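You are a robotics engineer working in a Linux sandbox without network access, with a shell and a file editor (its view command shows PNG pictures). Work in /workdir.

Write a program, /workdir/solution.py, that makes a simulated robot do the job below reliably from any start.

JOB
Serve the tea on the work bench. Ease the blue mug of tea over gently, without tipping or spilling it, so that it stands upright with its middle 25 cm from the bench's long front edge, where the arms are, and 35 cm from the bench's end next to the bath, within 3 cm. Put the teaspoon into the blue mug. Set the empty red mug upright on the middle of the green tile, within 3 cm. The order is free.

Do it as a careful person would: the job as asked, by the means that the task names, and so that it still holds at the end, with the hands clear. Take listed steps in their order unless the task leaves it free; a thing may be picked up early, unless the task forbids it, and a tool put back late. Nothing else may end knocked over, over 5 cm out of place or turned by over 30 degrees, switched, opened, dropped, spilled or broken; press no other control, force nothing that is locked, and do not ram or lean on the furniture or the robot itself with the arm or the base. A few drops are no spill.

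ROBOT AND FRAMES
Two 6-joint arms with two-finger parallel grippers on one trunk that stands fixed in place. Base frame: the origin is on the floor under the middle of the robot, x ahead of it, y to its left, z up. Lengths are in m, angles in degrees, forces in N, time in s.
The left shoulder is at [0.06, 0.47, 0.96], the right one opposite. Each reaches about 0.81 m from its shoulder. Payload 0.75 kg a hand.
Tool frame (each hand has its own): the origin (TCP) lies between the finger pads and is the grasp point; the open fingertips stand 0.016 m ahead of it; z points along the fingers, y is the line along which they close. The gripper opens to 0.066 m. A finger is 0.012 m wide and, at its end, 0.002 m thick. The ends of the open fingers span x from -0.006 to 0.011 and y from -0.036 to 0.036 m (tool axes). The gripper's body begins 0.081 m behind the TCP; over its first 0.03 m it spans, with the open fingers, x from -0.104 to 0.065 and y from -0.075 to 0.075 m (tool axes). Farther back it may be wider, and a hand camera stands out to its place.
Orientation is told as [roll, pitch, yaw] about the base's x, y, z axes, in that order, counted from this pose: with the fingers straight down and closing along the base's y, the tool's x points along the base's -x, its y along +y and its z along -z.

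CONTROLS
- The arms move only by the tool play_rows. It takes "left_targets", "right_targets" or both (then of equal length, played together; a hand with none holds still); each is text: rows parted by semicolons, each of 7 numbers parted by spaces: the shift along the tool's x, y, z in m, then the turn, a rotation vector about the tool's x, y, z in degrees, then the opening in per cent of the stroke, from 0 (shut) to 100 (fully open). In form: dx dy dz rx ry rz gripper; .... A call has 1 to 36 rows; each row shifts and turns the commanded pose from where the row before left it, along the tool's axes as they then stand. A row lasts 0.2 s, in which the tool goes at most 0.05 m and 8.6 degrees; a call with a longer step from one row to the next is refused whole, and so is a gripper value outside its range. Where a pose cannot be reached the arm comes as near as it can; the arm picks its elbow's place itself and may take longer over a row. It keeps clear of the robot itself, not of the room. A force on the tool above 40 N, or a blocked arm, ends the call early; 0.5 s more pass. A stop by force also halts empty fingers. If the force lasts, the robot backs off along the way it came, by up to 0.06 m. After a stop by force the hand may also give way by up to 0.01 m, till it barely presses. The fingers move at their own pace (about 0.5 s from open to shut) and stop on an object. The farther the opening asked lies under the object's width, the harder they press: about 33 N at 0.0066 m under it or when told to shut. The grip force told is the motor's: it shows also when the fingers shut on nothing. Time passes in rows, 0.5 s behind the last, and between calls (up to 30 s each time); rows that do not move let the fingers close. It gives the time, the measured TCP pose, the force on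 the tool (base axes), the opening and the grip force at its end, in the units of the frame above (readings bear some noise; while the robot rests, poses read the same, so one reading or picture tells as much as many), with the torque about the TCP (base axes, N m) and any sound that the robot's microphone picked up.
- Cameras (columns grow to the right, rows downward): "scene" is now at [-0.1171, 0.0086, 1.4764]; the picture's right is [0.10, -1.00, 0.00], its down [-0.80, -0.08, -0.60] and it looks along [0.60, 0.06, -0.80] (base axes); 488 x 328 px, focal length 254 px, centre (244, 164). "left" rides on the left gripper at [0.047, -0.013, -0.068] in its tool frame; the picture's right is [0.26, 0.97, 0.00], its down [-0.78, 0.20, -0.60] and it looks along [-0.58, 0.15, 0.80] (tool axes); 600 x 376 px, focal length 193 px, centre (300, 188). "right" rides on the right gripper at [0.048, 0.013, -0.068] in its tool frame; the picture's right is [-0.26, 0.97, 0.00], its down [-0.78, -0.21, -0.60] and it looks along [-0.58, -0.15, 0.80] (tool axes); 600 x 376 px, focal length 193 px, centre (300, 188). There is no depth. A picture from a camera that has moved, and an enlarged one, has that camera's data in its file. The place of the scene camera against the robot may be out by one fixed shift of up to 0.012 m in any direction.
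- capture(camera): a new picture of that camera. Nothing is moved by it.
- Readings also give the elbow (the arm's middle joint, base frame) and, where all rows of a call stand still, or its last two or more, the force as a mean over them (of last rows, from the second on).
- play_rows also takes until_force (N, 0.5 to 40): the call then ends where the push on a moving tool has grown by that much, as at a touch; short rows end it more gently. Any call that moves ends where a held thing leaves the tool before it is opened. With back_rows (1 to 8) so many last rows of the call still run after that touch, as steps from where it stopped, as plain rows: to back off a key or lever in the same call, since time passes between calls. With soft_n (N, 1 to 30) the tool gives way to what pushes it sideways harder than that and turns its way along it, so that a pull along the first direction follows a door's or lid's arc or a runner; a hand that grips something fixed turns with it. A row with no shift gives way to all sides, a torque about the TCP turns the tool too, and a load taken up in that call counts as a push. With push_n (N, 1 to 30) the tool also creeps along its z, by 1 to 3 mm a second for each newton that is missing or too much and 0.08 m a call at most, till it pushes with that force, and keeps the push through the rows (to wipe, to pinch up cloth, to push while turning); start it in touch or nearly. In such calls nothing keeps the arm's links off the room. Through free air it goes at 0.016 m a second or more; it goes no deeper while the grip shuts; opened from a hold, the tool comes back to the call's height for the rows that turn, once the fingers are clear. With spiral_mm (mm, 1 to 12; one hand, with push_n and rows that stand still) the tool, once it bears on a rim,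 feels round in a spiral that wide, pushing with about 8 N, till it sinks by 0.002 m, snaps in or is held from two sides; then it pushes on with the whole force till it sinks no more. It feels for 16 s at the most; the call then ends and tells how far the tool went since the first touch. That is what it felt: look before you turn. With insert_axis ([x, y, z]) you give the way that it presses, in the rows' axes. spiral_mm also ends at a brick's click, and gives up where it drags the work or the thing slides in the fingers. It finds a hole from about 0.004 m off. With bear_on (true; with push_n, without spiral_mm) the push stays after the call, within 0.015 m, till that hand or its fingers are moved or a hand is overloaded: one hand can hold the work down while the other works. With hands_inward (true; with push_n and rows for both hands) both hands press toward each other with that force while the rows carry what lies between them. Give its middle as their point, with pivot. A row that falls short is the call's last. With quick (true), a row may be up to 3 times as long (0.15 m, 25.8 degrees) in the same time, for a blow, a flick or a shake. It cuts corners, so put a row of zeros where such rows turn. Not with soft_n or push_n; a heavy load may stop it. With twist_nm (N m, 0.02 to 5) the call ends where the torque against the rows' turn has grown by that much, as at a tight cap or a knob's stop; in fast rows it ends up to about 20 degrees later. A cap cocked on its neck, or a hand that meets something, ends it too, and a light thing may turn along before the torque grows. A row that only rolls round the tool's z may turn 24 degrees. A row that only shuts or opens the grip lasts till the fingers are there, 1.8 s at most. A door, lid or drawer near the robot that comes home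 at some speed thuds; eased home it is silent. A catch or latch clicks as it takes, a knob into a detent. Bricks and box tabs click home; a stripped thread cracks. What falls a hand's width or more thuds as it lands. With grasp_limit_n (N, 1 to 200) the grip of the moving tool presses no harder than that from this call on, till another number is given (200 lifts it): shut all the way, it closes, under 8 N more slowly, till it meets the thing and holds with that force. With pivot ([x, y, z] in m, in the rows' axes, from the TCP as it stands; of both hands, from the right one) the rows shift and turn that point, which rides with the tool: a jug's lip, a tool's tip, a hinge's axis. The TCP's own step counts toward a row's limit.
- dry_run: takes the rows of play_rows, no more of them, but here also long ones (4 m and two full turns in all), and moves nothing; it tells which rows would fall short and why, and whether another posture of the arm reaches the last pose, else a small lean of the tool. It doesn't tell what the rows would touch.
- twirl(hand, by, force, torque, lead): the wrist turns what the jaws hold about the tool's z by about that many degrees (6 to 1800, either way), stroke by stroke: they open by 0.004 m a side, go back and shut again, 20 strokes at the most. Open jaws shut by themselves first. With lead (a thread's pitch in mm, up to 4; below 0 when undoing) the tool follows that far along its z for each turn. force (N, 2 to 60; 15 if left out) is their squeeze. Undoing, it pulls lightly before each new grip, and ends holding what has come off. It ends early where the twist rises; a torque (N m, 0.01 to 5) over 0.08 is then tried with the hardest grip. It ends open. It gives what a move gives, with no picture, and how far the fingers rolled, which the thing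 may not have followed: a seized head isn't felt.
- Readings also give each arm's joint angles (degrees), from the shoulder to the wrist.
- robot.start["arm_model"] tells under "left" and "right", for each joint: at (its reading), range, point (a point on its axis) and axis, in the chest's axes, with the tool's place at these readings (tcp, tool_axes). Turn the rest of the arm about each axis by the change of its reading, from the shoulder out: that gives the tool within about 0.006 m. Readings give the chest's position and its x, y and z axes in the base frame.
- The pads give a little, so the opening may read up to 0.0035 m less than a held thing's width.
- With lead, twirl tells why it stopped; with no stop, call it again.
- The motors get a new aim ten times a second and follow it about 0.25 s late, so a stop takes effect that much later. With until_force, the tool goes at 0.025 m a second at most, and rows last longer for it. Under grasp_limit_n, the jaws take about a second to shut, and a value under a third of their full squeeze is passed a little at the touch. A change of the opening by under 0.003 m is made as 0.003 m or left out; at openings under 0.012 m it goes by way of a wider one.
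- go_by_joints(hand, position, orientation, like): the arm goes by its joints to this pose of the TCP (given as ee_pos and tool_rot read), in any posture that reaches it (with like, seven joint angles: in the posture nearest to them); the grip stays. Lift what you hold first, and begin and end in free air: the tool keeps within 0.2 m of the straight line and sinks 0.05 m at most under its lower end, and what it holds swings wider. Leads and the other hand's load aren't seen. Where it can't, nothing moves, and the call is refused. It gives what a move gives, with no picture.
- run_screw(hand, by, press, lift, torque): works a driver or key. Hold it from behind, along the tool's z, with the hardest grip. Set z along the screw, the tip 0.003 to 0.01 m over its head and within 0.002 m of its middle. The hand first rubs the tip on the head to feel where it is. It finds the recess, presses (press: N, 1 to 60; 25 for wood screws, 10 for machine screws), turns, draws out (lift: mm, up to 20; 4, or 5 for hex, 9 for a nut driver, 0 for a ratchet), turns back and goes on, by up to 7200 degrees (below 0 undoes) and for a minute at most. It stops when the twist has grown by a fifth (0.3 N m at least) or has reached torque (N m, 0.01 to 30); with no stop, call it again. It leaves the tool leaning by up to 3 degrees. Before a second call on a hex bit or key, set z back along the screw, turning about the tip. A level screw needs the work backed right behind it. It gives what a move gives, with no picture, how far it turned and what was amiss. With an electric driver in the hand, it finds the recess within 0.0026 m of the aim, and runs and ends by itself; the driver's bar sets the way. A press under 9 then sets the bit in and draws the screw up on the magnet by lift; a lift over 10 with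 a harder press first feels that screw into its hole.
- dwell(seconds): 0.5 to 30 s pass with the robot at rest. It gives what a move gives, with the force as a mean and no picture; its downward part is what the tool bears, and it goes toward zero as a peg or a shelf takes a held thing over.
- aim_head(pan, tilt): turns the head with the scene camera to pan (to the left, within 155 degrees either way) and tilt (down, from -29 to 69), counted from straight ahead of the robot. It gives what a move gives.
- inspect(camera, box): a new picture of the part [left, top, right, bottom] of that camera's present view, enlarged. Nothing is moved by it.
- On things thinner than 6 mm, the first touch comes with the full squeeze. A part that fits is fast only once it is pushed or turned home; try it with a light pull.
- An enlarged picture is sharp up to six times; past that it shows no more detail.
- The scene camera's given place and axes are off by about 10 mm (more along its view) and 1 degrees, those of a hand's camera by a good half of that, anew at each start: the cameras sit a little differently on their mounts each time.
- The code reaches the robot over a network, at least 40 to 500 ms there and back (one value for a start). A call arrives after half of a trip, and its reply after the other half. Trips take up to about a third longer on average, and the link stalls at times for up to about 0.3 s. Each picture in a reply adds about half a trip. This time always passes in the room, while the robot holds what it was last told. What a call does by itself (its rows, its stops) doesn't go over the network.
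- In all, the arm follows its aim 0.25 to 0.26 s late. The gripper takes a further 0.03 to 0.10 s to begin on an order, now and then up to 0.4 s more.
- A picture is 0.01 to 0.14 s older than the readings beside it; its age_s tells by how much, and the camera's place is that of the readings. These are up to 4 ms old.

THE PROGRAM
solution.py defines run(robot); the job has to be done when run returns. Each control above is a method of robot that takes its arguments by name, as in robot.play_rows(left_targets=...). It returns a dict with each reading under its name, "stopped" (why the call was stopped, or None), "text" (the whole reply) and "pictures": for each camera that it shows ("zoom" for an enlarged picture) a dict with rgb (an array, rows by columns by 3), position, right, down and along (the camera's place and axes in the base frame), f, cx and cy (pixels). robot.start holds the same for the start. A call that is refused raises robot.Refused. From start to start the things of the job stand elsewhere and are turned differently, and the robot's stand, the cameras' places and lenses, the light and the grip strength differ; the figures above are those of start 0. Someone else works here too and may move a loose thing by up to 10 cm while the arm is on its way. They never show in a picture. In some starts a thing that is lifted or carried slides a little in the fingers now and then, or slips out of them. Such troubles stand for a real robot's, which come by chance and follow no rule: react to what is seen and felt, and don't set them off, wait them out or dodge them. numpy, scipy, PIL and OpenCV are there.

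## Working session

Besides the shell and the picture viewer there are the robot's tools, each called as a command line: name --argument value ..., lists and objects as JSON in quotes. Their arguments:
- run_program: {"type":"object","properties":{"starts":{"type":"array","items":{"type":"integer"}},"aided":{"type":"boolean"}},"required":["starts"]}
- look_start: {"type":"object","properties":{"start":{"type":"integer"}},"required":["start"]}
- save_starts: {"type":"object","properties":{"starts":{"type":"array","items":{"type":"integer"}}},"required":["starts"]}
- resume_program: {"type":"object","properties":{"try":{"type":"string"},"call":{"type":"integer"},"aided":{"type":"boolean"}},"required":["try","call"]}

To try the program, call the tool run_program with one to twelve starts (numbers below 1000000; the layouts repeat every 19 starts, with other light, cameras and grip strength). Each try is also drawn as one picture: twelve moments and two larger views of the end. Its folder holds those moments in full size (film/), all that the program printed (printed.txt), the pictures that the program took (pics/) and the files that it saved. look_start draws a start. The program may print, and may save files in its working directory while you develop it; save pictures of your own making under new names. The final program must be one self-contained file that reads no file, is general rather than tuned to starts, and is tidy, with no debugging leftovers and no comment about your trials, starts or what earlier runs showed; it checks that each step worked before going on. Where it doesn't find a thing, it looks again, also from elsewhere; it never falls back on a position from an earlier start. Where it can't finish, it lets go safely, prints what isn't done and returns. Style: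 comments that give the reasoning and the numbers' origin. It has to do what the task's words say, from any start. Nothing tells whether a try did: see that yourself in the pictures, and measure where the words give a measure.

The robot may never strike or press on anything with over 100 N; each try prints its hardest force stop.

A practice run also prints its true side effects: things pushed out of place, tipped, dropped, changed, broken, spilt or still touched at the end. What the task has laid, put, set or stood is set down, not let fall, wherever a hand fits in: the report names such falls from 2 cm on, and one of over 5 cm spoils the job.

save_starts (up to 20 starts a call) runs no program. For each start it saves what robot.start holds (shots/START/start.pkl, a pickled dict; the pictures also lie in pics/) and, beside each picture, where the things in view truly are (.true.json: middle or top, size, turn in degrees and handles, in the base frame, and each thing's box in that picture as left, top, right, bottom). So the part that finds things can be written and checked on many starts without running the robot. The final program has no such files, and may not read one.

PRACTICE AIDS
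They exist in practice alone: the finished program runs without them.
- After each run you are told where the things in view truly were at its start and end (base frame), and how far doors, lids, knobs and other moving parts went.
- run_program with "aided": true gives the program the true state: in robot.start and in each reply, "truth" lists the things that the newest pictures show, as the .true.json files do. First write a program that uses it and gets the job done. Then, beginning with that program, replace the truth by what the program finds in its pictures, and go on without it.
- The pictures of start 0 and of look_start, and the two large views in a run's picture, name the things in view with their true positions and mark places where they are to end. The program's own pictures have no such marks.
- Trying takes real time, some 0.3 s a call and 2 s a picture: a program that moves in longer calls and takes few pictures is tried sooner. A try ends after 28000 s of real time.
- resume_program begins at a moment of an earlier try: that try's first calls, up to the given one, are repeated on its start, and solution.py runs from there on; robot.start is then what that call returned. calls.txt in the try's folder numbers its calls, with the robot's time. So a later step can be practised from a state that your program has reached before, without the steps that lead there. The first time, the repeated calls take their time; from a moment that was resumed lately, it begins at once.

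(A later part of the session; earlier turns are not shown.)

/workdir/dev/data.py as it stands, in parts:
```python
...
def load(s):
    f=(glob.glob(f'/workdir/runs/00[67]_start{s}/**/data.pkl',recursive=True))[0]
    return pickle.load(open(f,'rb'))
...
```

```bash
cd /workdir; cat src/d_job.py
```

```text
# ------------------------------------------------------------------ the job

GRIP_ON_SPOON = -0.022
CARRY = 0.024

MugPlan = namedtuple('MugPlan', 'cost gap hand grasp end swing bow')
SpoonPlan = namedtuple('SpoonPlan', 'cost gap grasp')


def middle(mug):
    return mug.at + 0.008 * heading(mug.yaw)


def path(a, b, bow, step):
    """Points at most `step` apart from a to b, bowed sideways, starting and ending slowly; and their shares of the way."""
    count = int(1.5 * (apart(a, b) + 2 * abs(bow)) / step) + 3
    share = (1 - np.cos(np.linspace(0, np.pi, count))) / 2
    side = heading(bearing(b - a) + 90)
    return a + share[:, None] * (b - a) + (4 * bow * share * (1 - share))[:, None] * side, share


def carried(grasp, start, end, swing, bow, step):
    """The mug's foot and the hand's pose along a path over which the mug turns by `swing`."""
    feet, shares = path(start, end, bow, step)
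    turns = [turn('z', share * swing) for share in shares]
    return feet, [Pose(foot + t @ (grasp.at - start), t @ grasp.axes) for foot, t in zip(feet, turns)]


def rim_grasp(azimuth, side, lean, mug):
    at = mug.at + 0.037 * heading(azimuth + 90 * side) + 0.082 * UP + 0.00012 * lean * heading(azimuth)
    return tool_pose(at, azimuth, lean)


def handle_grasp(yaw, lean, mug):
    return tool_pose(mug.at + 0.068 * heading(yaw) + 0.067 * UP, yaw + 180, lean)


def spoon_grasp(skew, lean, spoon):
    """Fingertips on the bench on both sides of the handle, the bowl away from the camera."""
    pose = tool_pose(spoon.at + GRIP_ON_SPOON * heading(spoon.yaw) + 0.001 * UP, spoon.yaw + skew, lean)
    return pose.shifted(-pose.axes @ [0.003, 0, 0.016])


def cheapest(plans):
    return min((plan for plan in plans if plan.gap > 0.004), key=lambda plan: plan.cost, default=None)


def tightness(gap):
    return 3000 * max(0.022 - gap, 0)


class TeaService:
    def __init__(self, robot):
        self.robot = robot
        self.left, self.right = self.hands = Hand(robot, 'left'), Hand(robot, 'right')
        self.things = {}
        self.spoon_given = False

    # -- looking

    def enlarged(self, area, columns, rows, f):
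        size = np.array(self.wide.rgb.shape[1::-1])
        px = np.clip(self.wide.pixels(area), 0, size)
        low, high = px.min(0), px.max(0)
        xs, ys = np.linspace(low[0], high[0], columns + 1), np.linspace(low[1], high[1], rows + 1)
        boxes = [[int(xs[i]), int(ys[j]), int(np.ceil(xs[i + 1])), int(np.ceil(ys[j + 1]))] for i in range(columns) for j in range(rows)]
        return stitch([self.robot.inspect(camera='scene', box=box)['pictures']['zoom'] for box in boxes], f)

    def overview(self):
        return View(self.enlarged(points([0.14, 0.14, 0.85, 0.85], [-0.6, 0.6, -0.6, 0.6], BENCH), 3, 2, 800))

    def close_up(self, where, half):
        corners = where + np.array(list(itertools.product((-half, half), (-half, half), (0, 0.1))))
        return View(self.enlarged(corners, 1, 1, 800)).moved(self.scene_change)

    def learn_bench(self):
        for pan, tilt in ((0, 48), (-8, 44), (8, 52)):
            self.robot.aim_head(pan=pan, tilt=tilt)
            self.wide = View(self.robot.capture(camera='scene')['pictures']['scene'])
            view = self.overview()
            found = calibrate_scene(view)
            if found:
                self.scene_change, self.corner = found
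                self.goal = points(*(self.corner + [0.25, 0.35]), BENCH)
                return view.moved(self.scene_change)
        return None

    def find(self, name, view, near=None):
        low, high = (self.corner, FAR_CORNER) if near is None else (near[:2] - 0.12, near[:2] + 0.12)
        if name == 'tile':
            return find_tile(view, low, high)
        if name == 'spoon':
            return find_spoon(view, np.maximum(low, self.corner), np.minimum(high, (0.65, 0.35)))
        return find_mug(view, name, low, high, self.things['tile'], 0.35 if near is None else 0.2)

    def survey(self, view):
        self.grain = Grain(view, self.corner, (0.85, 0.65))
        for name in ('tile', 'red', 'blue', 'spoon'):
            self.things[name] = self.find(name, view)

    def others(self, *names):
        return [thing for name, thing in self.things.items() if name not in names and thing is not None]

    def confirm(self, hand, name):
        """Look at a thing with the hand's camera and make sure that it has stayed where it was."""
        before = self.things[name]
        thing = self.find(name, hand.look(self.grain), before.at)
        if thing is None or apart(thing.at, before.at) > 0.012 or name == 'spoon' and abs(wrap(thing.yaw - before.yaw)) > 10:
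            raise Setback(f'the {name} is not where it was')
        if name != 'spoon' and thing.handle_seen < min(before.handle_seen, 0.2):
            thing = before._replace(at=thing.at)
        self.things[name] = thing
        return thing

    def inspect_mug(self, name, plan, planner):
        """Look steeply down on a mug, from where its handle shows, and plan anew."""
        for _ in self.hands:
            hand, at = plan.hand, self.things[name].at
            azimuth = hand.azimuth(at)
            for height, lean, back in ((0.21, 10, 0.08), (0.19, 20, 0.08), (0.19, 30, 0.09)):
                pose = tool_pose(at + height * UP - back * heading(azimuth), azimuth, lean)
                if hand.reaches([pose]):
                    break
            hand.travel(hand.raised(pose))
            self.confirm(hand, name)
            plan = planner()
            if plan and plan.hand is hand:
                note('PLAN', name, hand.side, plan.grasp.args, 'gap %.3f' % plan.gap, plan[4:])
                return plan
            if not plan:
                break
            hand.withdraw()
        raise Setback(f'no way to take the {name} mug')

    def approach(self, hand, name, grasp_at, back, opening):
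        """Come to `back` short of the grasp that grasp_at(thing) gives, looking and correcting on the way."""
        hand.travel(hand.raised(grasp_at(self.things[name]).backed(back)))
        if name == 'spoon':
            self.confirm(hand, name)
        else:
            hand.look(self.grain)
        if not hand.calibrated:
            raise Setback(f'the {hand.side} fingertips cannot be made out')
        for distance in (back + 0.015, back):
            hand.move(grasp_at(self.things[name]).backed(distance), opening=opening)
            self.confirm(hand, name)
        return grasp_at(self.things[name])

    def shift_mug(self, hand, start, end, swing, bow, step):
        """Take the held mug's foot from start to end, turning it by `swing`, with the hand kept at its height."""
        _, poses = carried(hand.pose, start, end, swing, bow, step)
        for first in range(0, len(poses) - 1, 7):
            wanted, aim = hand.as_read(poses[first]), hand.aim_for(poses[first])
            hand.must(hand.play([Pose(pose.at + aim.at - wanted.at, pose.axes @ wanted.axes.T @ aim.axes)
                                 for pose in map(hand.as_read, poses[first + 1:first + 8])]))
            if hand.width < 0.003:
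                raise Setback('the mug has slipped from the fingers')

    # -- the red mug

    def plan_red(self):
        mug, tile, blue = (self.things[name] for name in ('red', 'tile', 'blue'))
        plans = []
        for hand, lean, side, skew in itertools.product(self.hands, (15, 25, 35), (1, -1), (0, 25, -25, 50, -50)):
            azimuth = hand.azimuth(mug.at) + skew
            swing = wrap(hand.azimuth(tile.at) - hand.azimuth(mug.at))
            end = tile.at - 0.008 * heading(mug.yaw + swing)
            grasp_at = partial(rim_grasp, azimuth, side, lean)
            grasp = grasp_at(mug)
            last = carried(grasp, mug.at, end, swing, 0, 1)[1][-1]
            if abs(wrap(azimuth + 90 * side - mug.yaw)) < 55 or not hand.reaches([grasp.backed(0.085), last.backed(0.06), last.shifted(0.02 * UP)]):
                continue
            for bow in (0, 0.05, -0.05, 0.1, -0.1):
                feet, poses = carried(grasp, mug.at, end, swing, bow, 0.04)
                gap = min(room(poses, 42, [blue]), (blue.gap(feet) - MUG_RADIUS).min())
                cost = lean + abs(skew) / 3 + 200 * abs(bow) + 300 * max(hand.stretch(grasp), hand.stretch(last), 0.53) + tightness(gap)
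                plans.append(MugPlan(cost, gap, hand, grasp_at, end, swing, bow))
        return cheapest(plans)

    def set_red(self, plan):
        plan = self.inspect_mug('red', plan, self.plan_red)
        hand = plan.hand
        grasp = self.approach(hand, 'red', plan.grasp, 0.07, 100)
        hand.move(grasp.backed(0.045), opening=42)
        hand.settle(grasp.backed(0.045), 0.005, 1)
        hand.move(grasp, 0.006)
        hand.settle(grasp)
        hand.grip(0)
        if not 0.003 < hand.width < 0.012:
            raise Setback('the red mug is not in the fingers')
        mug, tile = self.things['red'], self.things['tile']
        up = (BENCH + CARRY - mug.at[2]) * UP
        lifted = hand.pose.shifted(up)
        hand.move(lifted, 0.005)
        hand.settle(lifted, 0.003)
        self.shift_mug(hand, mug.at + up, points(*plan.end[:2], BENCH + CARRY), plan.swing, plan.bow, 0.012)
        self.find('tile', self.close_up(tile.at, 0.17), tile.at)
        note('holding'); self.find('red', hand.look(self.grain), plan.end)
        low = Pose(points(*hand.pose.at[:2], lifted.at[2] - CARRY + 0.007 + 0.008), hand.pose.axes)
        hand.move(low, 0.004)
        hand.settle(low, 0.003, 1)
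        hand.touch_down(0.016, 7)
        note('down'); self.find('red', hand.look(self.grain), plan.end)
        hand.grip(42, rows=5)

    # -- the blue mug

    def plan_blue(self, target):
        mug, things, plans = self.things['blue'], self.others('blue'), []
        for hand, part, lean, swing in itertools.product(self.hands, (1, 0.6, 0.3), (40, 30), (0, 15, -15, 30, -30, 45, -45, 60, -60)):
            end = mug.at + part * (target - 0.008 * heading(mug.yaw + swing) - mug.at)
            grasp_at = partial(handle_grasp, mug.yaw, lean)
            grasp = grasp_at(mug)
            last = carried(grasp, mug.at, end, swing, 0, 1)[1][-1]
            if not hand.reaches([grasp, grasp.backed(0.085), last, last.backed(0.06)]):
                continue
            for bow in (0, 0.02, -0.02, 0.05, -0.05, 0.1, -0.1):
                feet, poses = carried(grasp, mug.at, end, swing, bow, 0.03)
                start = 0.02 * ramp(apart(feet, mug.at), 0.03, 0)
                gap = min(room(poses, 40, things), room([grasp.backed(0.07)], 100, things),
                          *((thing.gap(feet) - MUG_RADIUS + start).min() for thing in things))
                cost = (150 * (1 - part) + abs(swing) * (0.3 if part == 1 else 2) - lean + 300 * abs(bow)
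                        + 300 * max(hand.stretch(grasp), hand.stretch(last), 0.53) + tightness(gap))
                plans.append(MugPlan(cost, gap, hand, grasp_at, end, swing, bow))
                if not tightness(gap):
                    break
        return cheapest(plans)

    def ease_blue(self, plan, target):
        plan = self.inspect_mug('blue', plan, partial(self.plan_blue, target))
        hand = plan.hand
        grasp = self.approach(hand, 'blue', plan.grasp, 0.07, 100)
        hand.move(grasp, 0.008, opening=60)
        mug = self.confirm(hand, 'blue')
        hand.settle(plan.grasp(mug))
        hand.grip(0, rows=7)
        if not 0.005 < hand.width < 0.018:
            raise Setback("the blue mug's handle is not in the fingers")
        note('gripped'); self.find('blue', hand.look(self.grain), mug.at)
        self.shift_mug(hand, mug.at, plan.end + 0.001 * UP, plan.swing, plan.bow, 0.008)
        note('slid'); self.find('blue', hand.look(self.grain), plan.end)
        hand.grip(60, rows=8)

    # -- the spoon

    def dip_azimuth(self, mug):
        hand, things = self.right, self.others('spoon', 'blue')
        for skew in (35, 45, 25, 60, -35, -50):
            azimuth = hand.azimuth(mug.at) + skew
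            pose = tool_pose(mug.at + 0.11 * UP + 0.01 * heading(azimuth), azimuth + 180, -65)
            if hand.reaches([pose, pose.shifted(0.11 * UP)]) and room([pose], 30, things) > 0.015:
                return azimuth
        return None

    def plan_spoon(self, mug):
        spoon, things, plans = self.things['spoon'], [mug, self.things['red']], []
        for lean, skew in itertools.product((5, 15), (0, 8, -8, 16, -16)):
            grasp_at = partial(spoon_grasp, skew, lean)
            grasp = grasp_at(spoon)
            if self.right.reaches([grasp, grasp.backed(0.065)]):
                gap = min(room([grasp], 38, things), room([grasp.backed(0.05)], 60, things))
                plans.append(SpoonPlan(lean + 3 * abs(skew) + tightness(gap), gap, grasp_at))
        return None if self.dip_azimuth(mug) is None else cheapest(plans)

    def give_spoon(self, plan):
        hand = self.right
        note('PLAN spoon', plan.gap, plan.grasp.args)
        grasp = self.approach(hand, 'spoon', plan.grasp, 0.05, 60)
        hand.move(grasp.shifted(0.018 * UP), 0.008, opening=38)
        note('low'); hand.look(self.grain)
        hand.move(grasp.shifted(0.007 * UP), 0.003)
        hand.touch_down(0.018, 7)
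        note('touched'); hand.look(self.grain)
        hand.grip(0)
        spoon, held = self.things['spoon'], hand.pose
        tip = (spoon.at + 0.07 * heading(spoon.yaw) + 0.012 * UP - held.at) @ held.axes
        note('tip', tip)
        hand.move(held.shifted(0.04 * UP), 0.008)
        self.robot.capture(camera='right')
        if hand.width < 0.0005:
            raise Setback('the spoon is not in the fingers')
        hand.move(held.shifted(0.16 * UP), 0.02)
        mug = self.things['blue']
        azimuth = self.dip_azimuth(mug)
        axes = tool_pose(mug.at, azimuth + 180, plan.grasp.args[1] - 75).axes

        def tip_over(mug, height):
            return Pose(mug.at - 0.012 * heading(azimuth) + height * UP - axes @ tip, axes)

        hand.travel(tip_over(mug, MUG_HEIGHT + 0.035).shifted(-0.04 * heading(azimuth)), 0.03)
        hand.look(self.grain)
        mug = self.find('blue', self.close_up(mug.at, 0.14), mug.at)
        hand.move(tip_over(mug, MUG_HEIGHT + 0.012), 0.01)
        note('above'); hand.look(self.grain)
        hand.settle(tip_over(mug, MUG_HEIGHT + 0.012))
        self.find('blue', self.close_up(mug.at + 0.05 * UP, 0.08), mug.at)
        note('tip at', hand.pose.at + hand.pose.axes @ tip - mug.at)
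        hand.move(tip_over(mug, 0.05), 0.008)
        hand.move(tip_over(mug, 0.012), 0.005)
        note('inside'); hand.look(self.grain)
        note('tip at', hand.pose.at + hand.pose.axes @ tip - mug.at)
        self.close_up(mug.at + 0.05 * UP, 0.08)
        hand.grip(30, rows=4)
        self.close_up(mug.at + 0.05 * UP, 0.08)
        self.spoon_given = True

    # -- the order of the work

    def next_step(self):
        red, blue, tile, spoon = (self.things[name] for name in ('red', 'blue', 'tile', 'spoon'))
        if apart(middle(red), tile.at) > 0.018 and (plan := self.plan_red()):
            return partial(self.set_red, plan)
        to_goal = apart(middle(blue), self.goal) > 0.018 and self.plan_blue(self.goal)
        if spoon:
            now = self.plan_spoon(blue)
            later = to_goal and self.plan_spoon(blue._replace(at=self.goal, yaw=blue.yaw + to_goal.swing))
            if now and not (later and min(later.gap, to_goal.gap, 0.015) >= min(now.gap, 0.015)):
                return partial(self.give_spoon, now)
            if not later:
                for distance, side in itertools.product((0.05, 0.1), (0, 40, -40, 80, -80)):
                    aside = blue._replace(at=blue.at + distance * heading(bearing(blue.at - spoon.at) + side))
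                    if (then := self.plan_spoon(aside)) and then.gap > 0.012 and (plan := self.plan_blue(aside.at)):
                        return partial(self.ease_blue, plan, aside.at)
        return to_goal and partial(self.ease_blue, to_goal, self.goal)

    def serve(self):
        for hand in self.hands:
            hand.withdraw()
        view = self.learn_bench()
        for _ in range(10):
            self.survey(view)
            t = self.things
            step = self.next_step()
            print('STATE: red off %.3f blue off %.3f' % (apart(middle(t['red']), t['tile'].at), apart(middle(t['blue']), self.goal)), step and step.func.__name__)
            if not step:
                break
            try:
                step()
            except Setback as trouble:
                print('SETBACK', trouble)
            for hand in self.hands:
                if np.linalg.norm(hand.aim.at - hand.home.at) > 0.01:
                    hand.withdraw()
            view = self.overview().moved(self.scene_change)
        self.close_up(self.things['blue'].at + 0.02 * UP, 0.08)


def run(robot):
    TeaService(robot).serve()
```

```bash
cd /workdir; ls runs; ls runs/009_start0 runs/009_start0/pics | head -150; cat dev/tile.py; cat runs/009_start5/printed.txt | cut -c1-230 | head -90
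```

```text
002_start0
003_start0
004_start0
005_start0
006_start1
006_start10
006_start2
006_start3
006_start4
006_start5
006_start6
006_start7
006_start8
006_start9
007_start11
007_start12
007_start13
007_start14
007_start15
007_start16
007_start17
007_start18
008_start0
009_start0
009_start1
009_start5
runs/009_start0:
calls.txt
film
film.png
pics
printed.txt
solution.py

runs/009_start0/pics:
000_left.json
000_left.png
000_right.json
000_right.png
000_scene.json
000_scene.png
004_scene.json
004_scene.png
005_zoom.json
005_zoom.png
006_zoom.json
006_zoom.png
007_zoom.json
007_zoom.png
008_zoom.json
008_zoom.png
009_zoom.json
009_zoom.png
010_zoom.json
010_zoom.png
013_left.json
013_left.png
015_left.json
015_left.png
017_left.json
017_left.png
023_zoom.json
023_zoom.png
024_zoom.json
024_zoom.png
025_zoom.json
025_zoom.png
026_zoom.json
026_zoom.png
027_zoom.json
027_zoom.png
028_zoom.json
028_zoom.png
031_left.json
031_left.png
033_left.json
033_left.png
035_left.json
035_left.png
038_left.json
038_left.png
052_zoom.json
052_zoom.png
053_left.json
053_left.png
058_left.json
058_left.png
066_zoom.json
066_zoom.png
067_zoom.json
067_zoom.png
068_zoom.json
068_zoom.png
069_zoom.json
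069_zoom.png
070_zoom.json
070_zoom.png
071_zoom.json
071_zoom.png
074_left.json
074_left.png
076_left.json
076_left.png
079_left.json
079_left.png
081_left.json
081_left.png
084_left.json
084_left.png
089_left.json
089_left.png
098_left.json
098_left.png
106_zoom.json
106_zoom.png
107_zoom.json
107_zoom.png
108_zoom.json
108_zoom.png
109_zoom.json
109_zoom.png
110_zoom.json
110_zoom.png
111_zoom.json
111_zoom.png
113_right.json
113_right.png
116_right.json
116_right.png
118_right.json
118_right.png
121_right.json
121_right.png
124_right.json
124_right.png
129_right.json
129_right.png
133_right.json
133_right.png
134_zoom.json
134_zoom.png
136_right.json
136_right.png
139_zoom.json
139_zoom.png
143_right.json
143_right.png
144_zoom.json
144_zoom.png
147_zoom.json
147_zoom.png
152_zoom.json
152_zoom.png
153_zoom.json
153_zoom.png
154_zoom.json
154_zoom.png
155_zoom.json
155_zoom.png
156_zoom.json
156_zoom.png
157_zoom.json
157_zoom.png
159_zoom.json
159_zoom.png
import sys,cv2,numpy as np
# usage: tile.py out cols scale files...
out,cols,sc=sys.argv[1],int(sys.argv[2]),float(sys.argv[3]); fs=sys.argv[4:]
ims=[cv2.resize(cv2.imread(f),None,fx=sc,fy=sc,interpolation=cv2.INTER_CUBIC if sc>1 else cv2.INTER_AREA) for f in fs]
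H=max(i.shape[0] for i in ims);W=max(i.shape[1] for i in ims)
rows=-(-len(ims)//cols); M=np.zeros((rows*H,cols*W,3),np.uint8)
for k,(i,f) in enumerate(zip(ims,fs)):
    cv2.putText(i,f.split('/')[-1][:-4],(4,16),0,0.55,(0,255,255),1)
    M[k//cols*H:k//cols*H+i.shape[0],k%cols*W:k%cols*W+i.shape[1]]=i
cv2.imwrite(out,M)
   left t 2.7 10 rows aim [0.28 0.5  1.16] lag [-3.  1. -4.] [1.  0.7 0.2] F [-1.3, -0.2, -7.2] w 0.0659 
   right t 5.6 11 rows aim [ 0.28 -0.5   1.16] lag [-0. -1. -5.] [-1.4  0.7 -0.2] F [-2.7, 0.8, -10.1] w 0.0659 
   tile [ 0.5233  0.2674 -0.1505] score 0.70
   calibration [ 0.      0.     -0.0013  0.2234  0.434  -0.0417  0.2032 -0.4144  0.5229  0.2648 -0.0194] [0.7045 0.8364 0.85  ]
   tile [ 0.5228  0.2648 -0.0268] score 0.70
   red mug [0.3789 0.218  0.8597 0.5154 0.1655] score 0.72 handle -180 0.05
   blue mug [ 0.477   0.1152  0.8596 -0.4234 -0.3041] score 0.71 handle -170 -0.01
   spoon [ 0.4592 -0.1615 10.4682] score 0.81
STATE: red off 0.159 blue off 0.179 set_red
   left t 11.9 7 rows aim [0.3161 0.2676 1.0697] lag [-1.  5.  5.] [ 0.2 -0.8 -0.4] F [-0.9, 1.1, 3.5] w 0.0659 
   mount [ 0.009  -0.0016 -0.007 ] score 0.97
   grain 352 of 352
   left true [0.3225 0.2881 1.0726] offset [ 7.3 15.9 -1.9] twist [ 1.2 -0.1  1.4]
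   red mug [ 0.3779  0.2152  0.8597 -0.5689  0.4239] score 0.57 handle -180 0.49
   PLAN red left (np.float64(-38.70791942035592), 1, 15) gap 0.049 (array([0.5306, 0.2669, 0.867 ]), np.float64(14.80036427267325), 0)
   left t 14.1 2 rows aim [0.381  0.2384 1.0519] lag [-5.  3.  3.] [0.4 0.1 0. ] F [-10.4, 6.7, -5.0] w 0.0659 
   grain 226 of 229
   left true [0.3839 0.2562 1.0517] offset [ 7.8 15.1 -2.8] twist [1.1 0.1 1.3]
   left t 16.0 2 rows aim [0.3824 0.2389 1.024 ] lag [-1. -0.  7.] [ 0.7 -0.7 -0. ] F [0.9, 0.8, 6.5] w 0.0659 
   grain 196 of 198
   left true [0.3879 0.2551 1.0289] offset [ 6.4 16.3 -2.3] twist [1.  0.1 1.1]
   red mug [ 0.3778  0.2166  0.8601 -0.2096 -0.1811] score 0.52 handle -180 0.31
   left t 18.1 2 rows aim [0.3827 0.2394 1.0049] lag [-0.  1.  6.] [ 0.6 -0.9  0. ] F [1.1, -0.4, 6.4] w 0.0659 
   grain 185 of 186
   left true [0.3882 0.2561 1.0083] offset [ 6.  16.  -2.3] twist [1.1 0.2 1.1]
   red mug [ 0.3777  0.2165  0.8604 -0.1719 -0.0917] score 0.58 handle -180 0.41
   left t 20.1 2 rows aim [0.3877 0.2349 0.9824] lag [-0.  0.  6.] [ 0.4 -0.8  0.2] F [1.9, 0.3, 6.1] w 0.0273 
   left t 22.4 8 rows aim [0.3966 0.2279 0.9387] lag [ 1. -1.  7.] [ 0.3 -0.8 -0. ] F [1.1, -1.0, 6.1] w 0.0273 
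   left t 23.7 3 rows aim [0.3966 0.2279 0.9387] lag [ 1. -0.  5.] [ 0.2 -0.6  0.2] F [1.8, -1.1, 8.3] w 0.0051 
   left t 24.8 2 rows aim [0.3966 0.2279 0.9387] lag [ 1. -0.  5.] [ 0.2 -0.6  0.2] F [2.3, -0.5, 8.1] w 0.0051 
   left t 26.5 5 rows aim [0.3966 0.2279 0.9624] lag [ -3.   2. -14.] [0.6 1.6 0. ] F [-1.7, 1.2, -11.3] w 0.0051 
   left t 27.9 4 rows aim [0.4008 0.2259 0.9809] lag [ -1.   1. -16.] [ 0.4  2.5 -0.2] F [1.3, -1.0, -12.0] w 0.0049 
   left t 28.8 1 rows aim [0.3987 0.2266 0.9834] lag [  1.   0. -12.] [ 0.2  1.9 -0.2] F [14.7, -8.9, -1.3] w 0.0049 
   left t 30.9 7 rows aim [0.4322 0.2397 0.9834] lag [-3.  0. -2.] [0.5 0.4 0.3] F [-13.3, 6.7, -7.0] w 0.0049 
   left t 33.0 7 rows aim [0.5055 0.2668 0.9739] lag [-4.  0. -3.] [0.7 0.7 0.2] F [-16.1, 7.3, -7.1] w 0.0049 
   left t 35.2 7 rows aim [0.5483 0.2831 0.9747] lag [-3. -1. -3.] [0.8 0.7 0.2] F [-18.1, 5.7, -6.2] w 0.0049 
   left t 36.1 1 rows aim [0.5478 0.2839 0.9747] lag [-1. -1. -3.] [0.7 0.7 0.2] F [-4.1, 0.5, -0.8] w 0.0049 
   tile [ 0.5238  0.265  -0.1317] score 0.76
   holding
   grain 137 of 147
   left true [0.5517 0.2983 0.9692] offset [ 5.4 15.1 -2.6] twist [1.1 0.3 1.1]
   red mug [ 0.5422  0.2602  0.867   1.1198 -0.361 ] score 0.22 handle -154 0.35
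   left t 38.8 4 rows aim [0.5478 0.2839 0.9616] lag [-1. -1.  3.] [0.5 0.1 0.1] F [2.3, -1.5, 3.9] w 0.0049 
   left t 39.7 1 rows aim [0.5471 0.2841 0.9561] lag [-1. -1.  2.] [ 0.5 -0.1  0.1] F [2.0, -1.8, 4.1] w 0.0049 
   left t 42.8 17 rows aim [0.5471 0.2841 0.9401] lag [-2.  1. 12.] [0.6 0.4 0. ] F [-16.7, 6.9, -5.9] w 0.0051 stopped in row 12 (left hand): the force on the tool changed by as much as was asked; the commanded pose now lies on t
   down
   grain 129 of 142
   left true [0.5507 0.3004 0.9497] offset [ 5.2 15.2 -2.7] twist [1.  0.3 1. ]
   red mug [ 0.5374  0.267   0.8665  0.6906 -1.4159] score 0.32 handle -162 0.29
   left t 46.2 5 rows aim [0.5471 0.2841 0.9524] lag [-1.  1.  0.] [0.6 0.4 0. ] F [2.4, -0.3, 1.5] w 0.0281 
   left t 47.3 2 rows aim [0.5471 0.2841 0.9524] lag [-1.  1.  0.] [0.5 0.4 0. ] F [3.4, -0.5, 0.0] w 0.0281 
   left t 49.2 6 rows aim [0.5299 0.2918 1.0151] lag [ -0.  -1. -14.] [ 0.7  2.2 -0.2] F [0.9, -1.3, -8.1] w 0.0281 
   left t 50.3 2 rows aim [0.5297 0.2909 1.0527] lag [-1.  0. -0.] [0.5 0.3 0.2] F [-14.5, 4.0, -6.9] w 0.0281 
   left t 52.8 9 rows aim [0.28 0.5  1.16] lag [ 3.  1. -0.] [0.9 0.1 0.2] F [10.4, 0.7, 8.6] w 0.0659 
   tile [0.5235 0.2648 0.141 ] score 0.68
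   red mug [ 0.5391  0.2684  0.8665  0.4715 -0.7624] score 0.73 handle 22 -0.01
   blue mug [ 0.4766  0.1157  0.8597 -0.2388 -0.1939] score 0.72 handle -170 -0.01
   spoon [ 0.4589 -0.1614 10.7049] score 0.80
STATE: red off 0.024 blue off 0.179 set_red
   left t 57.2 8 rows aim [0.4601 0.2843 1.0792] lag [-4.  4.  5.] [ 0.3  0.5 -0.5] F [-13.1, 6.5, -5.5] w 0.0659 
   grain 209 of 218
   left true [0.4638 0.3037 1.0822] offset [ 7.2 15.8 -2.2] twist [1.1 0.1 1.4]
   red mug [ 0.5372  0.2655  0.8667 -0.6805 -0.5109] score 0.35 handle -164 0.48
   PLAN red left (np.float64(-23.194411852695744), 1, 15) gap 0.083 (array([0.5312, 0.2669, 0.867 ]), np.float64(-0.6872361324972474), 0)
   left t 59.4 2 rows aim [0.5296 0.2902 1.0522] lag [-4.  2.  4.] [ 0.6  0.5 -0.1] F [-16.2, 5.5, -7.3] w 0.0659 
   grain 227 of 238
   left true [0.532  0.3079 1.0545] offset [ 6.8 16.2 -1.8] twist [1.  0.4 1.4]
   left t 61.4 2 rows aim [0.5309 0.2898 1.0286] lag [-0.  2.  6.] [ 0.9  0.2 -0.2] F [5.5, -1.6, 5.8] w 0.0659 
   grain 220 of 227
   left true [0.5365 0.3077 1.032 ] offset [ 5.7 16.  -2.5] twist [1.1 0.5 1.3]
   red mug [ 0.536   0.266   0.8671 -0.2086 -0.3314] score 0.32 handle -164 0.33
   left t 63.5 2 rows aim [0.5301 0.2886 1.0132] lag [1. 1. 8.] [ 0.8 -0.3 -0.1] F [2.8, -0.2, 6.1] w 0.0659 
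   grain 222 of 228
   left true [0.5364 0.3059 1.0186] offset [ 5.7 16.1 -2.7] twist [1.1 0.5 1.2]
   red mug [ 0.4926  0.2148  0.867  -0.2614 -0.2535] score 0.16 handle 84 0.19
SETBACK the red is not where it was
   left t 66.5 7 rows aim [0.5147 0.2966 1.0839] lag [  2.  -0. -15.] [ 0.7  2.  -0.1] F [0.8, -2.1, -8.3] w 0.0659 
   left t 67.4 1 rows aim [0.5168 0.2966 1.069 ] lag [-1.  1.  2.] [ 0.7  0.3 -0.3] F [-13.9, 3.8, -8.4] w 0.0659 
   left t 70.0 9 rows aim [0.28 0.5  1.16] lag [5. 1. 3.] [1.2 0.5 0.2] F [10.5, 1.6, 8.1] w 0.0659 
   tile [0.5235 0.2648 0.1043] score 0.68
   red mug [ 0.5393  0.2684  0.8665  0.475  -0.8258] score 0.73 handle 24 -0.01
   blue mug [ 0.4767  0.1156  0.8597 -0.2861 -0.2508] score 0.72 handle -170 -0.01
   spoon [ 0.4581 -0.1615 10.6992] score 0.81
STATE: red off 0.024 blue off 0.179 set_red
   left t 74.4 8 rows aim [0.4599 0.2834 1.0792] lag [-4.  3.  4.] [ 0.3  0.4 -0.5] F [-12.0, 6.3, -7.5] w 0.0659 
   grain 206 of 216
   left true [0.4629 0.3022 1.0812] offset [ 6.8 16.1 -1.8] twist [1.1 0.1 1.5]
   red mug [ 0.5372  0.265   0.8668 -1.0445 -0.4693] score 0.34 handle -164 0.47
   PLAN red left (np.float64(-23.246445602143687), 1, 15) gap 0.083 (array([0.5312, 0.2669, 0.867 ]), np.float64(-0.6343438788981075), 0)
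   left t 76.6 2 rows aim [0.53   0.2894 1.0518] lag [-4.  2.  5.] [ 0.5  0.5 -0.3] F [-12.9, 5.1, -3.8] w 0.0659 
```

```bash
cd /workdir; R=runs/009_start0/pics; python3 dev/tile.py dev/o.png 3 0.7 $R/134_zoom.png $R/139_zoom.png $R/144_zoom.png $R/147_zoom.png $R/159_zoom.png $R/143_right.png; sed -n '/PLAN spoon/,$p' runs/009_start0/printed.txt | cut -c1-200
```

```text
   PLAN spoon 0.06877304696622975 (0, 5)
   right t 129.3 10 rows aim [ 0.2346 -0.1522  1.05  ] lag [ 1. -6. -4.] [0.6 0.9 0.6] F [-5.1, -11.8, -5.7] w 0.066 
   mount [-0.0004 -0.0055  0.0013] score 1.00
   grain 324 of 328
   right true [ 0.2313 -0.1413  1.043 ] offset [-4.5 16.9 -3.2] twist [-0.9  0.9  1.6]
   spoon [ 0.2518 -0.1343 45.658 ] score 0.70
   right t 132.8 7 rows aim [ 0.2369 -0.1638  0.949 ] lag [1. 2. 2.] [ 0.1 -0.  -0.3] F [1.0, 2.5, 7.0] w 0.04 
   grain 164 of 167
   right true [ 0.234  -0.1463  0.9479] offset [-4.  15.9 -3.3] twist [-1.1  0.9  1.3]
   spoon [ 0.2515 -0.1341 45.7486] score 0.71
   right t 135.2 2 rows aim [ 0.237  -0.1693  0.928 ] lag [1. 2. 3.] [ 0.  -0.3  0.1] F [-0.1, 3.5, 6.3] w 0.04 
   grain 133 of 136
   right true [ 0.234  -0.152   0.9271] offset [-3.9 15.6 -3.7] twist [-1.   0.7  1.3]
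   spoon [ 0.2498 -0.1359 45.7005] score 0.71
   right t 138.0 5 rows aim [ 0.2385 -0.1678  0.8961] lag [1. 1. 2.] [ 0.2 -0.   0.2] F [0.7, 2.3, 6.3] w 0.0251 
   low
   grain 83 of 86
   right true [ 0.2356 -0.1507  0.8949] offset [-3.6 15.8 -3. ] twist [-1.   0.7  1.3]
   right t 140.5 4 rows aim [ 0.2384 -0.1676  0.8854] lag [1. 1. 2.] [0.2 0.1 0.3] F [0.5, 3.3, 6.5] w 0.0251 
   right t 144.4 19 rows aim [ 0.2384 -0.1676  0.8674] lag [ 1.  0. 10.] [0.3 0.2 0.4] F [1.2, 1.4, -2.1] w 0.0251 stopped in row 15 (right hand): the force on the tool changed by as much as was asked
   touched
   grain 60 of 60
   right true [ 0.2357 -0.1521  0.8743] offset [-3.6 15.3 -3. ] twist [-0.9  0.7  1.4]
   right t 146.9 3 rows aim [ 0.2384 -0.1676  0.8769] lag [ 1. -1.  0.] [0.4 0.5 0.2] F [1.7, 1.5, 0.0] w 0.0067 
   right t 148.1 2 rows aim [ 0.2384 -0.1676  0.8769] lag [ 1. -1.  0.] [0.4 0.5 0.2] F [2.1, 1.8, 0.3] w 0.0067 
   tip [-0.0921  0.0022  0.0095]
   right t 150.2 6 rows aim [ 0.2384 -0.1676  0.9169] lag [-1. -5. -9.] [1.  2.  0.4] F [-0.9, -0.3, -10.1] w 0.0067 
   right t 152.9 7 rows aim [ 0.2401 -0.1639  1.0467] lag [  1.  -0. -11.] [1.1 2.1 0. ] F [0.3, 0.3, -9.6] w 0.0067 
   right t 159.2 27 rows aim [ 0.4552 -0.1055  1.0825] lag [1. 0. 4.] [-0.  -0.3 -0.9] F [2.9, 0.2, 5.1] w 0.0067 
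   grain 164 of 166
   right true [ 0.4513 -0.0832  1.0863] offset [-4.5 22.2 -0.1] twist [ 0.3 -0.6  1.6]
   blue mug [ 0.4581 -0.061   0.8598  0.851   0.5514] score 0.68 handle 174 -0.01
   right t 162.5 5 rows aim [ 0.4615 -0.0724  1.0528] lag [-0. -3. -2.] [ 0.2 -1.2  0.4] F [-11.9, -9.3, -0.9] w 0.0067 
   above
   grain 172 of 179
   right true [ 0.4571 -0.0529  1.0503] offset [-4.3 22.8 -0.6] twist [ 0.3 -0.7  1.7]
   right t 164.8 2 rows aim [ 0.462  -0.0698  1.0591] lag [ 0. -3. -6.] [ 0.2 -1.3  0.7] F [-11.5, -8.3, -2.1] w 0.0067 
   right t 165.9 1 rows aim [ 0.4618 -0.0704  1.0631] lag [ 1. -1. -7.] [ 0.2 -1.2  0.8] F [-10.7, -6.9, -3.1] w 0.0067 
   blue mug [ 0.4577 -0.0612  0.8599  0.7873  0.5409] score 0.67 handle 174 -0.01
   tip at [-0.0008 -0.0105  0.1053]
   right t 168.6 7 rows aim [ 0.4607 -0.0717  1.0077] lag [ 2. -0.  4.] [ 0.  -0.4 -0.3] F [3.4, 1.7, 5.7] w 0.0067 
   right t 171.5 10 rows aim [ 0.4603 -0.0729  0.9577] lag [2. 1. 4.] [-0.  -0.2 -0.3] F [2.8, 2.9, 6.3] w 0.0067 
   inside
   grain 251 of 260
   right true [ 0.4585 -0.0501  0.9631] offset [-3.3 22.3  1.6] twist [ 0.8 -0.9  1.4]
   tip at [-0.0008 -0.0106  0.0132]
   right t 175.3 4 rows aim [ 0.4603 -0.0729  0.9577] lag [1. 0. 3.] [ 0.  -0.3 -0.2] F [0.3, -0.2, 0.4] w 0.02 
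   right t 176.5 2 rows aim [ 0.4603 -0.0729  0.9577] lag [1. 0. 3.] [-0.1 -0.3 -0.1] F [-0.9, -0.1, -0.4] w 0.02 
   right t 179.1 6 rows aim [ 0.4511 -0.1331  0.9823] lag [  3.   2. -13.] [ 0.3 -1.2  1. ] F [13.5, 7.4, -6.0] w 0.02 
   right t 180.5 3 rows aim [ 0.4541 -0.1312  1.0484] lag [  3.  -1. -18.] [ 0.4 -1.7  2.1] F [-0.9, 0.4, -9.2] w 0.02 
   right t 185.8 22 rows aim [ 0.28 -0.5   1.16] lag [ 4.  1. -4.] [-0.7  1.4  0.1] F [1.5, 1.4, -8.7] w 0.066 
   tile [ 0.5142  0.2706 -0.0536] score 0.66
   red mug [ 0.5221  0.2748  0.8668  0.9507 -0.1542] score 0.65 handle 160 0.30
   blue mug [ 0.4589 -0.0611  0.8597  0.7663  0.2719] score 0.71 handle 174 -0.01
   spoon [ 0.5853  0.187  -1.6497] score 0.29
STATE: red off 0.007 blue off 0.008 False
```

View /workdir/dev/o.png

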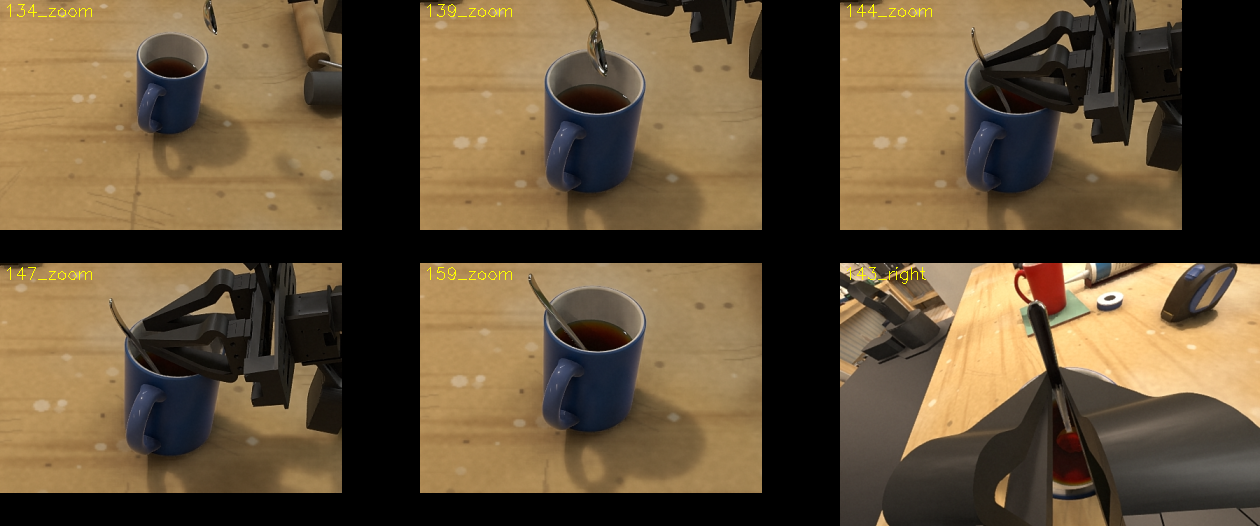

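```bash
cd /workdir; ls runs/009_start5/pics | grep left.png | tr '\n' ' '; R=runs/009_start5/pics; python3 dev/tile.py dev/o.png 3 0.75 $(ls $R/*_left.png | sed -n '2,13p')
```

```text
000_left.png 013_left.png 016_left.png 018_left.png 021_left.png 037_left.png 042_left.png 057_left.png 060_left.png 062_left.png 064_left.png 077_left.png 079_left.png 082_left.png 092_left.png 095_left.png 097_left.png 107_left.png 110_left.png 112_left.png 114_left.png 127_left.png 131_left.png 146_left.png 148_left.png 150_left.png 152_left.png 165_left.png 169_left.png 183_left.png 185_left.png 187_left.png 190_left.png 202_left.png 205_left.png 220_left.png 222_left.png 224_left.png 226_left.png 238_left.png 242_left.png 256_left.png 258_left.png 260_left.png 262_left.png 274_left.png 277_left.png 291_left.png 293_left.png 296_left.png 298_left.png 300_left.png 305_left.png 313_left.png 
```

View /workdir/dev/o.png

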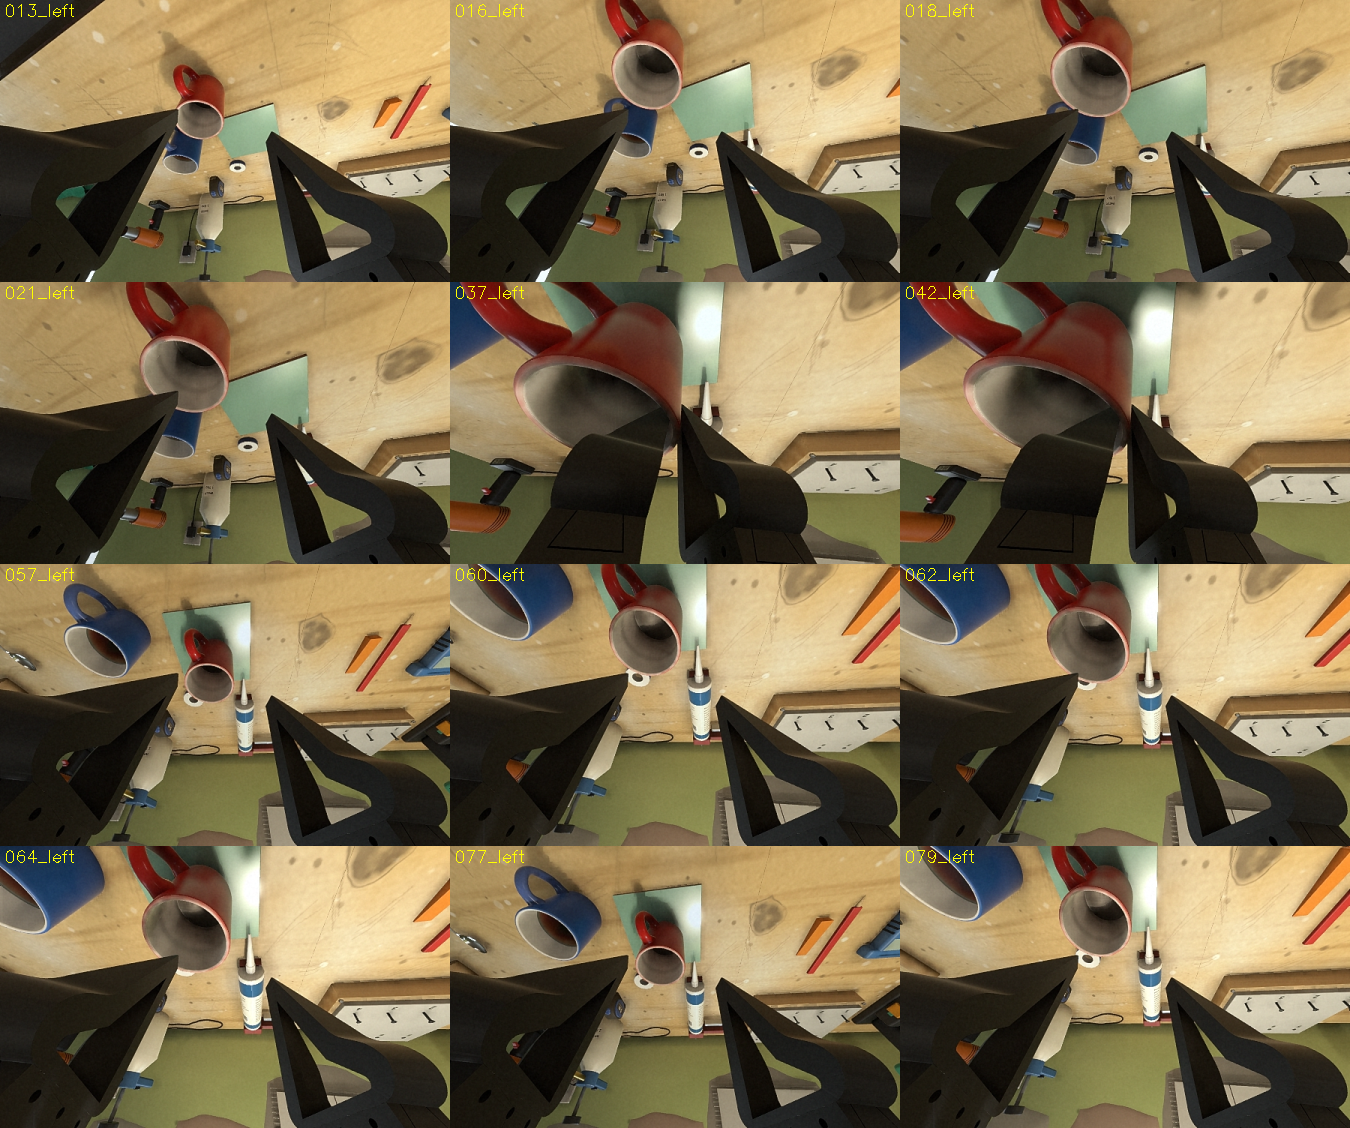

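```bash
cd /workdir; python3 - <<'E'
import json,glob
f=sorted(glob.glob('shots/5/pics/*scene*.true.json'))[0]
d=json.load(open(f)); print(type(d)); 
for t in (d if isinstance(d,list) else d.get('things',d)):
    print(str(t)[:260])
E
head -12 runs/009_start5/calls.txt | cut -c1-160; grep -n "blue mug\|PLAN\|STATE\|gripped\|slid" runs/009_start1/printed.txt | cut -c1-170 | sed -n 1,40p
```

```text
<class 'dict'>
{'name': 'mug', 'centre': [0.451, 0.101, 0.907], 'size': [0.116, 0.078, 0.095], 'yaw': 180.0, 'tilt': 0, 'foot_top_z': [0.86, 0.955], 'handles': [[0.398, 0.101, 0.915]], 'box': [167, 148, 195, 183]}
{'name': 'work bench', 'top': [0.59, 0.42, 0.86], 'size': [0.74, 1.66], 'yaw': 180.0}
{'name': 'teaspoon', 'centre': [0.456, -0.175, 0.867], 'size': [0.14, 0.029, 0.014], 'yaw': 10.0, 'tilt': 0, 'foot_top_z': [0.86, 0.874], 'handles': [[0.437, -0.179, 0.867]], 'box': [251, 154, 268, 182]}
{'name': 'mug', 'centre': [0.356, 0.202, 0.907], 'size': [0.116, 0.078, 0.095], 'yaw': 180.0, 'tilt': 0, 'foot_top_z': [0.86, 0.955], 'handles': [[0.303, 0.202, 0.915]], 'box': [130, 171, 164, 211]}
{'name': 'wall tile', 'centre': [0.52, 0.25, 0.863], 'size': [0.15, 0.15, 0.007], 'yaw': 180.0, 'tilt': 0, 'foot_top_z': [0.86, 0.867], 'box': [118, 153, 166, 187]}
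{'name': 'roller wheel', 'centre': [0.485, -0.28, 0.881], 'moves': 'turns', 'axis': [0.0, -1.0, -0.01], 'pivot': [0.485, -0.28, 0.881], 'now': 0.0, 'shut_open': [0.0, 360.0], 'box': [278, 150, 294, 162]}
1 2.7 s play_rows
2 5.6 s play_rows
3 6.8 s aim_head
4 7.0 s capture
5 7.3 s inspect
6 7.6 s inspect
7 7.9 s inspect
8 8.1 s inspect
9 8.4 s inspect
10 8.7 s inspect
11 11.9 s play_rows
12 12.0 s capture
7:   blue mug [ 0.4904 -0.0538  0.8598  0.3788 -0.404 ] score 0.65 handle 176 -0.01
9:STATE: red off 0.187 blue off 0.097 set_red
15:   PLAN red left (np.float64(-25.23451384854325), -1, 15) gap 0.078 (array([0.532 , 0.1362, 0.867 ]), np.float64(-10.395676378374219), 0)
57:   blue mug [ 0.4905 -0.0537  0.8598  0.3717 -0.3852] score 0.66 handle 176 -0.01
59:STATE: red off 0.005 blue off 0.097 ease_blue
64:   blue mug [ 0.4875 -0.0519  0.8596  0.4558 -0.2923] score 0.53 handle -178 0.49
65:   PLAN blue right (np.float64(-178.0), 40) gap 0.071 (array([ 0.5083, -0.1481,  0.86  ]), 0, 0)
72:   blue mug [ 0.4906 -0.054   0.8594  0.1854  0.7026] score 0.71 handle -2 -0.00
76:   blue mug [ 0.4904 -0.0542  0.8593  0.2242  0.6592] score 0.69 handle -2 -0.00
80:   blue mug [ 0.4873 -0.0541  0.8617 -0.1724  0.2303] score 0.62 handle 0 -0.00
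84:   gripped
87:   blue mug [ 0.5931 -0.0685  0.8599  0.408  -0.124 ] score 0.32 handle -8 -0.00
91:   slid
94:   blue mug [ 0.509  -0.134   0.861   2.1073  0.5982] score 0.44 handle -48 0.00
102:   blue mug [ 0.507  -0.1306  0.8598 -1.1841  0.5069] score 0.65 handle 170 -0.01
104:STATE: red off 0.005 blue off 0.019 ease_blue
108:   blue mug [ 0.5054 -0.1247  0.8597  0.466  -0.093 ] score 0.46 handle -156 0.26
109:   PLAN blue right (np.float64(-156.0), 40) gap 0.056 (array([ 0.5076, -0.1451,  0.86  ]), 0, 0)
116:   blue mug [ 0.5088 -0.1259  0.8593 -0.2751  0.1875] score 0.70 handle 20 -0.00
120:   blue mug [ 0.5083 -0.1261  0.8596 -0.4896  0.4657] score 0.72 handle 20 -0.00
124:   blue mug [ 0.5063 -0.1264  0.8613 -0.0329 -0.1182] score 0.68 handle 22 -0.00
127:   gripped
130:   blue mug [ 0.5069 -0.1268  0.8611 -0.363   0.2431] score 0.39 handle 18 -0.00
132:   slid
135:   blue mug [ 0.5108 -0.1286  0.8607 -0.4317 -0.3331] score 0.48 handle 22 -0.00
143:   blue mug [ 0.5094 -0.1316  0.8597 -0.7484  0.206 ] score 0.65 handle -150 0.14
145:STATE: red off 0.005 blue off 0.013 give_spoon
146:   PLAN spoon 0.04594389301902582 (0, 5)
172:   blue mug [ 0.5095 -0.1314  0.8597 -0.7218  0.186 ] score 0.65 handle -150 0.15
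174:STATE: red off 0.005 blue off 0.013 give_spoon
175:   PLAN spoon 0.04602365889281235 (0, 5)
201:   blue mug [ 0.5094 -0.1316  0.8597 -0.8214  0.1948] score 0.65 handle -150 0.14
203:STATE: red off 0.005 blue off 0.013 give_spoon
204:   PLAN spoon 0.04580045732504927 (0, 5)
230:   blue mug [ 0.5094 -0.1316  0.8597 -0.783   0.2289] score 0.65 handle -150 0.14
232:STATE: red off 0.005 blue off 0.013 give_spoon
233:   PLAN spoon 0.045740636183293173 (0, 5)
259:   blue mug [ 0.5093 -0.1316  0.8597 -0.7809  0.2178] score 0.65 handle -150 0.14
261:STATE: red off 0.005 blue off 0.013 give_spoon
262:   PLAN spoon 0.045889929380169475 (0, 5)
```

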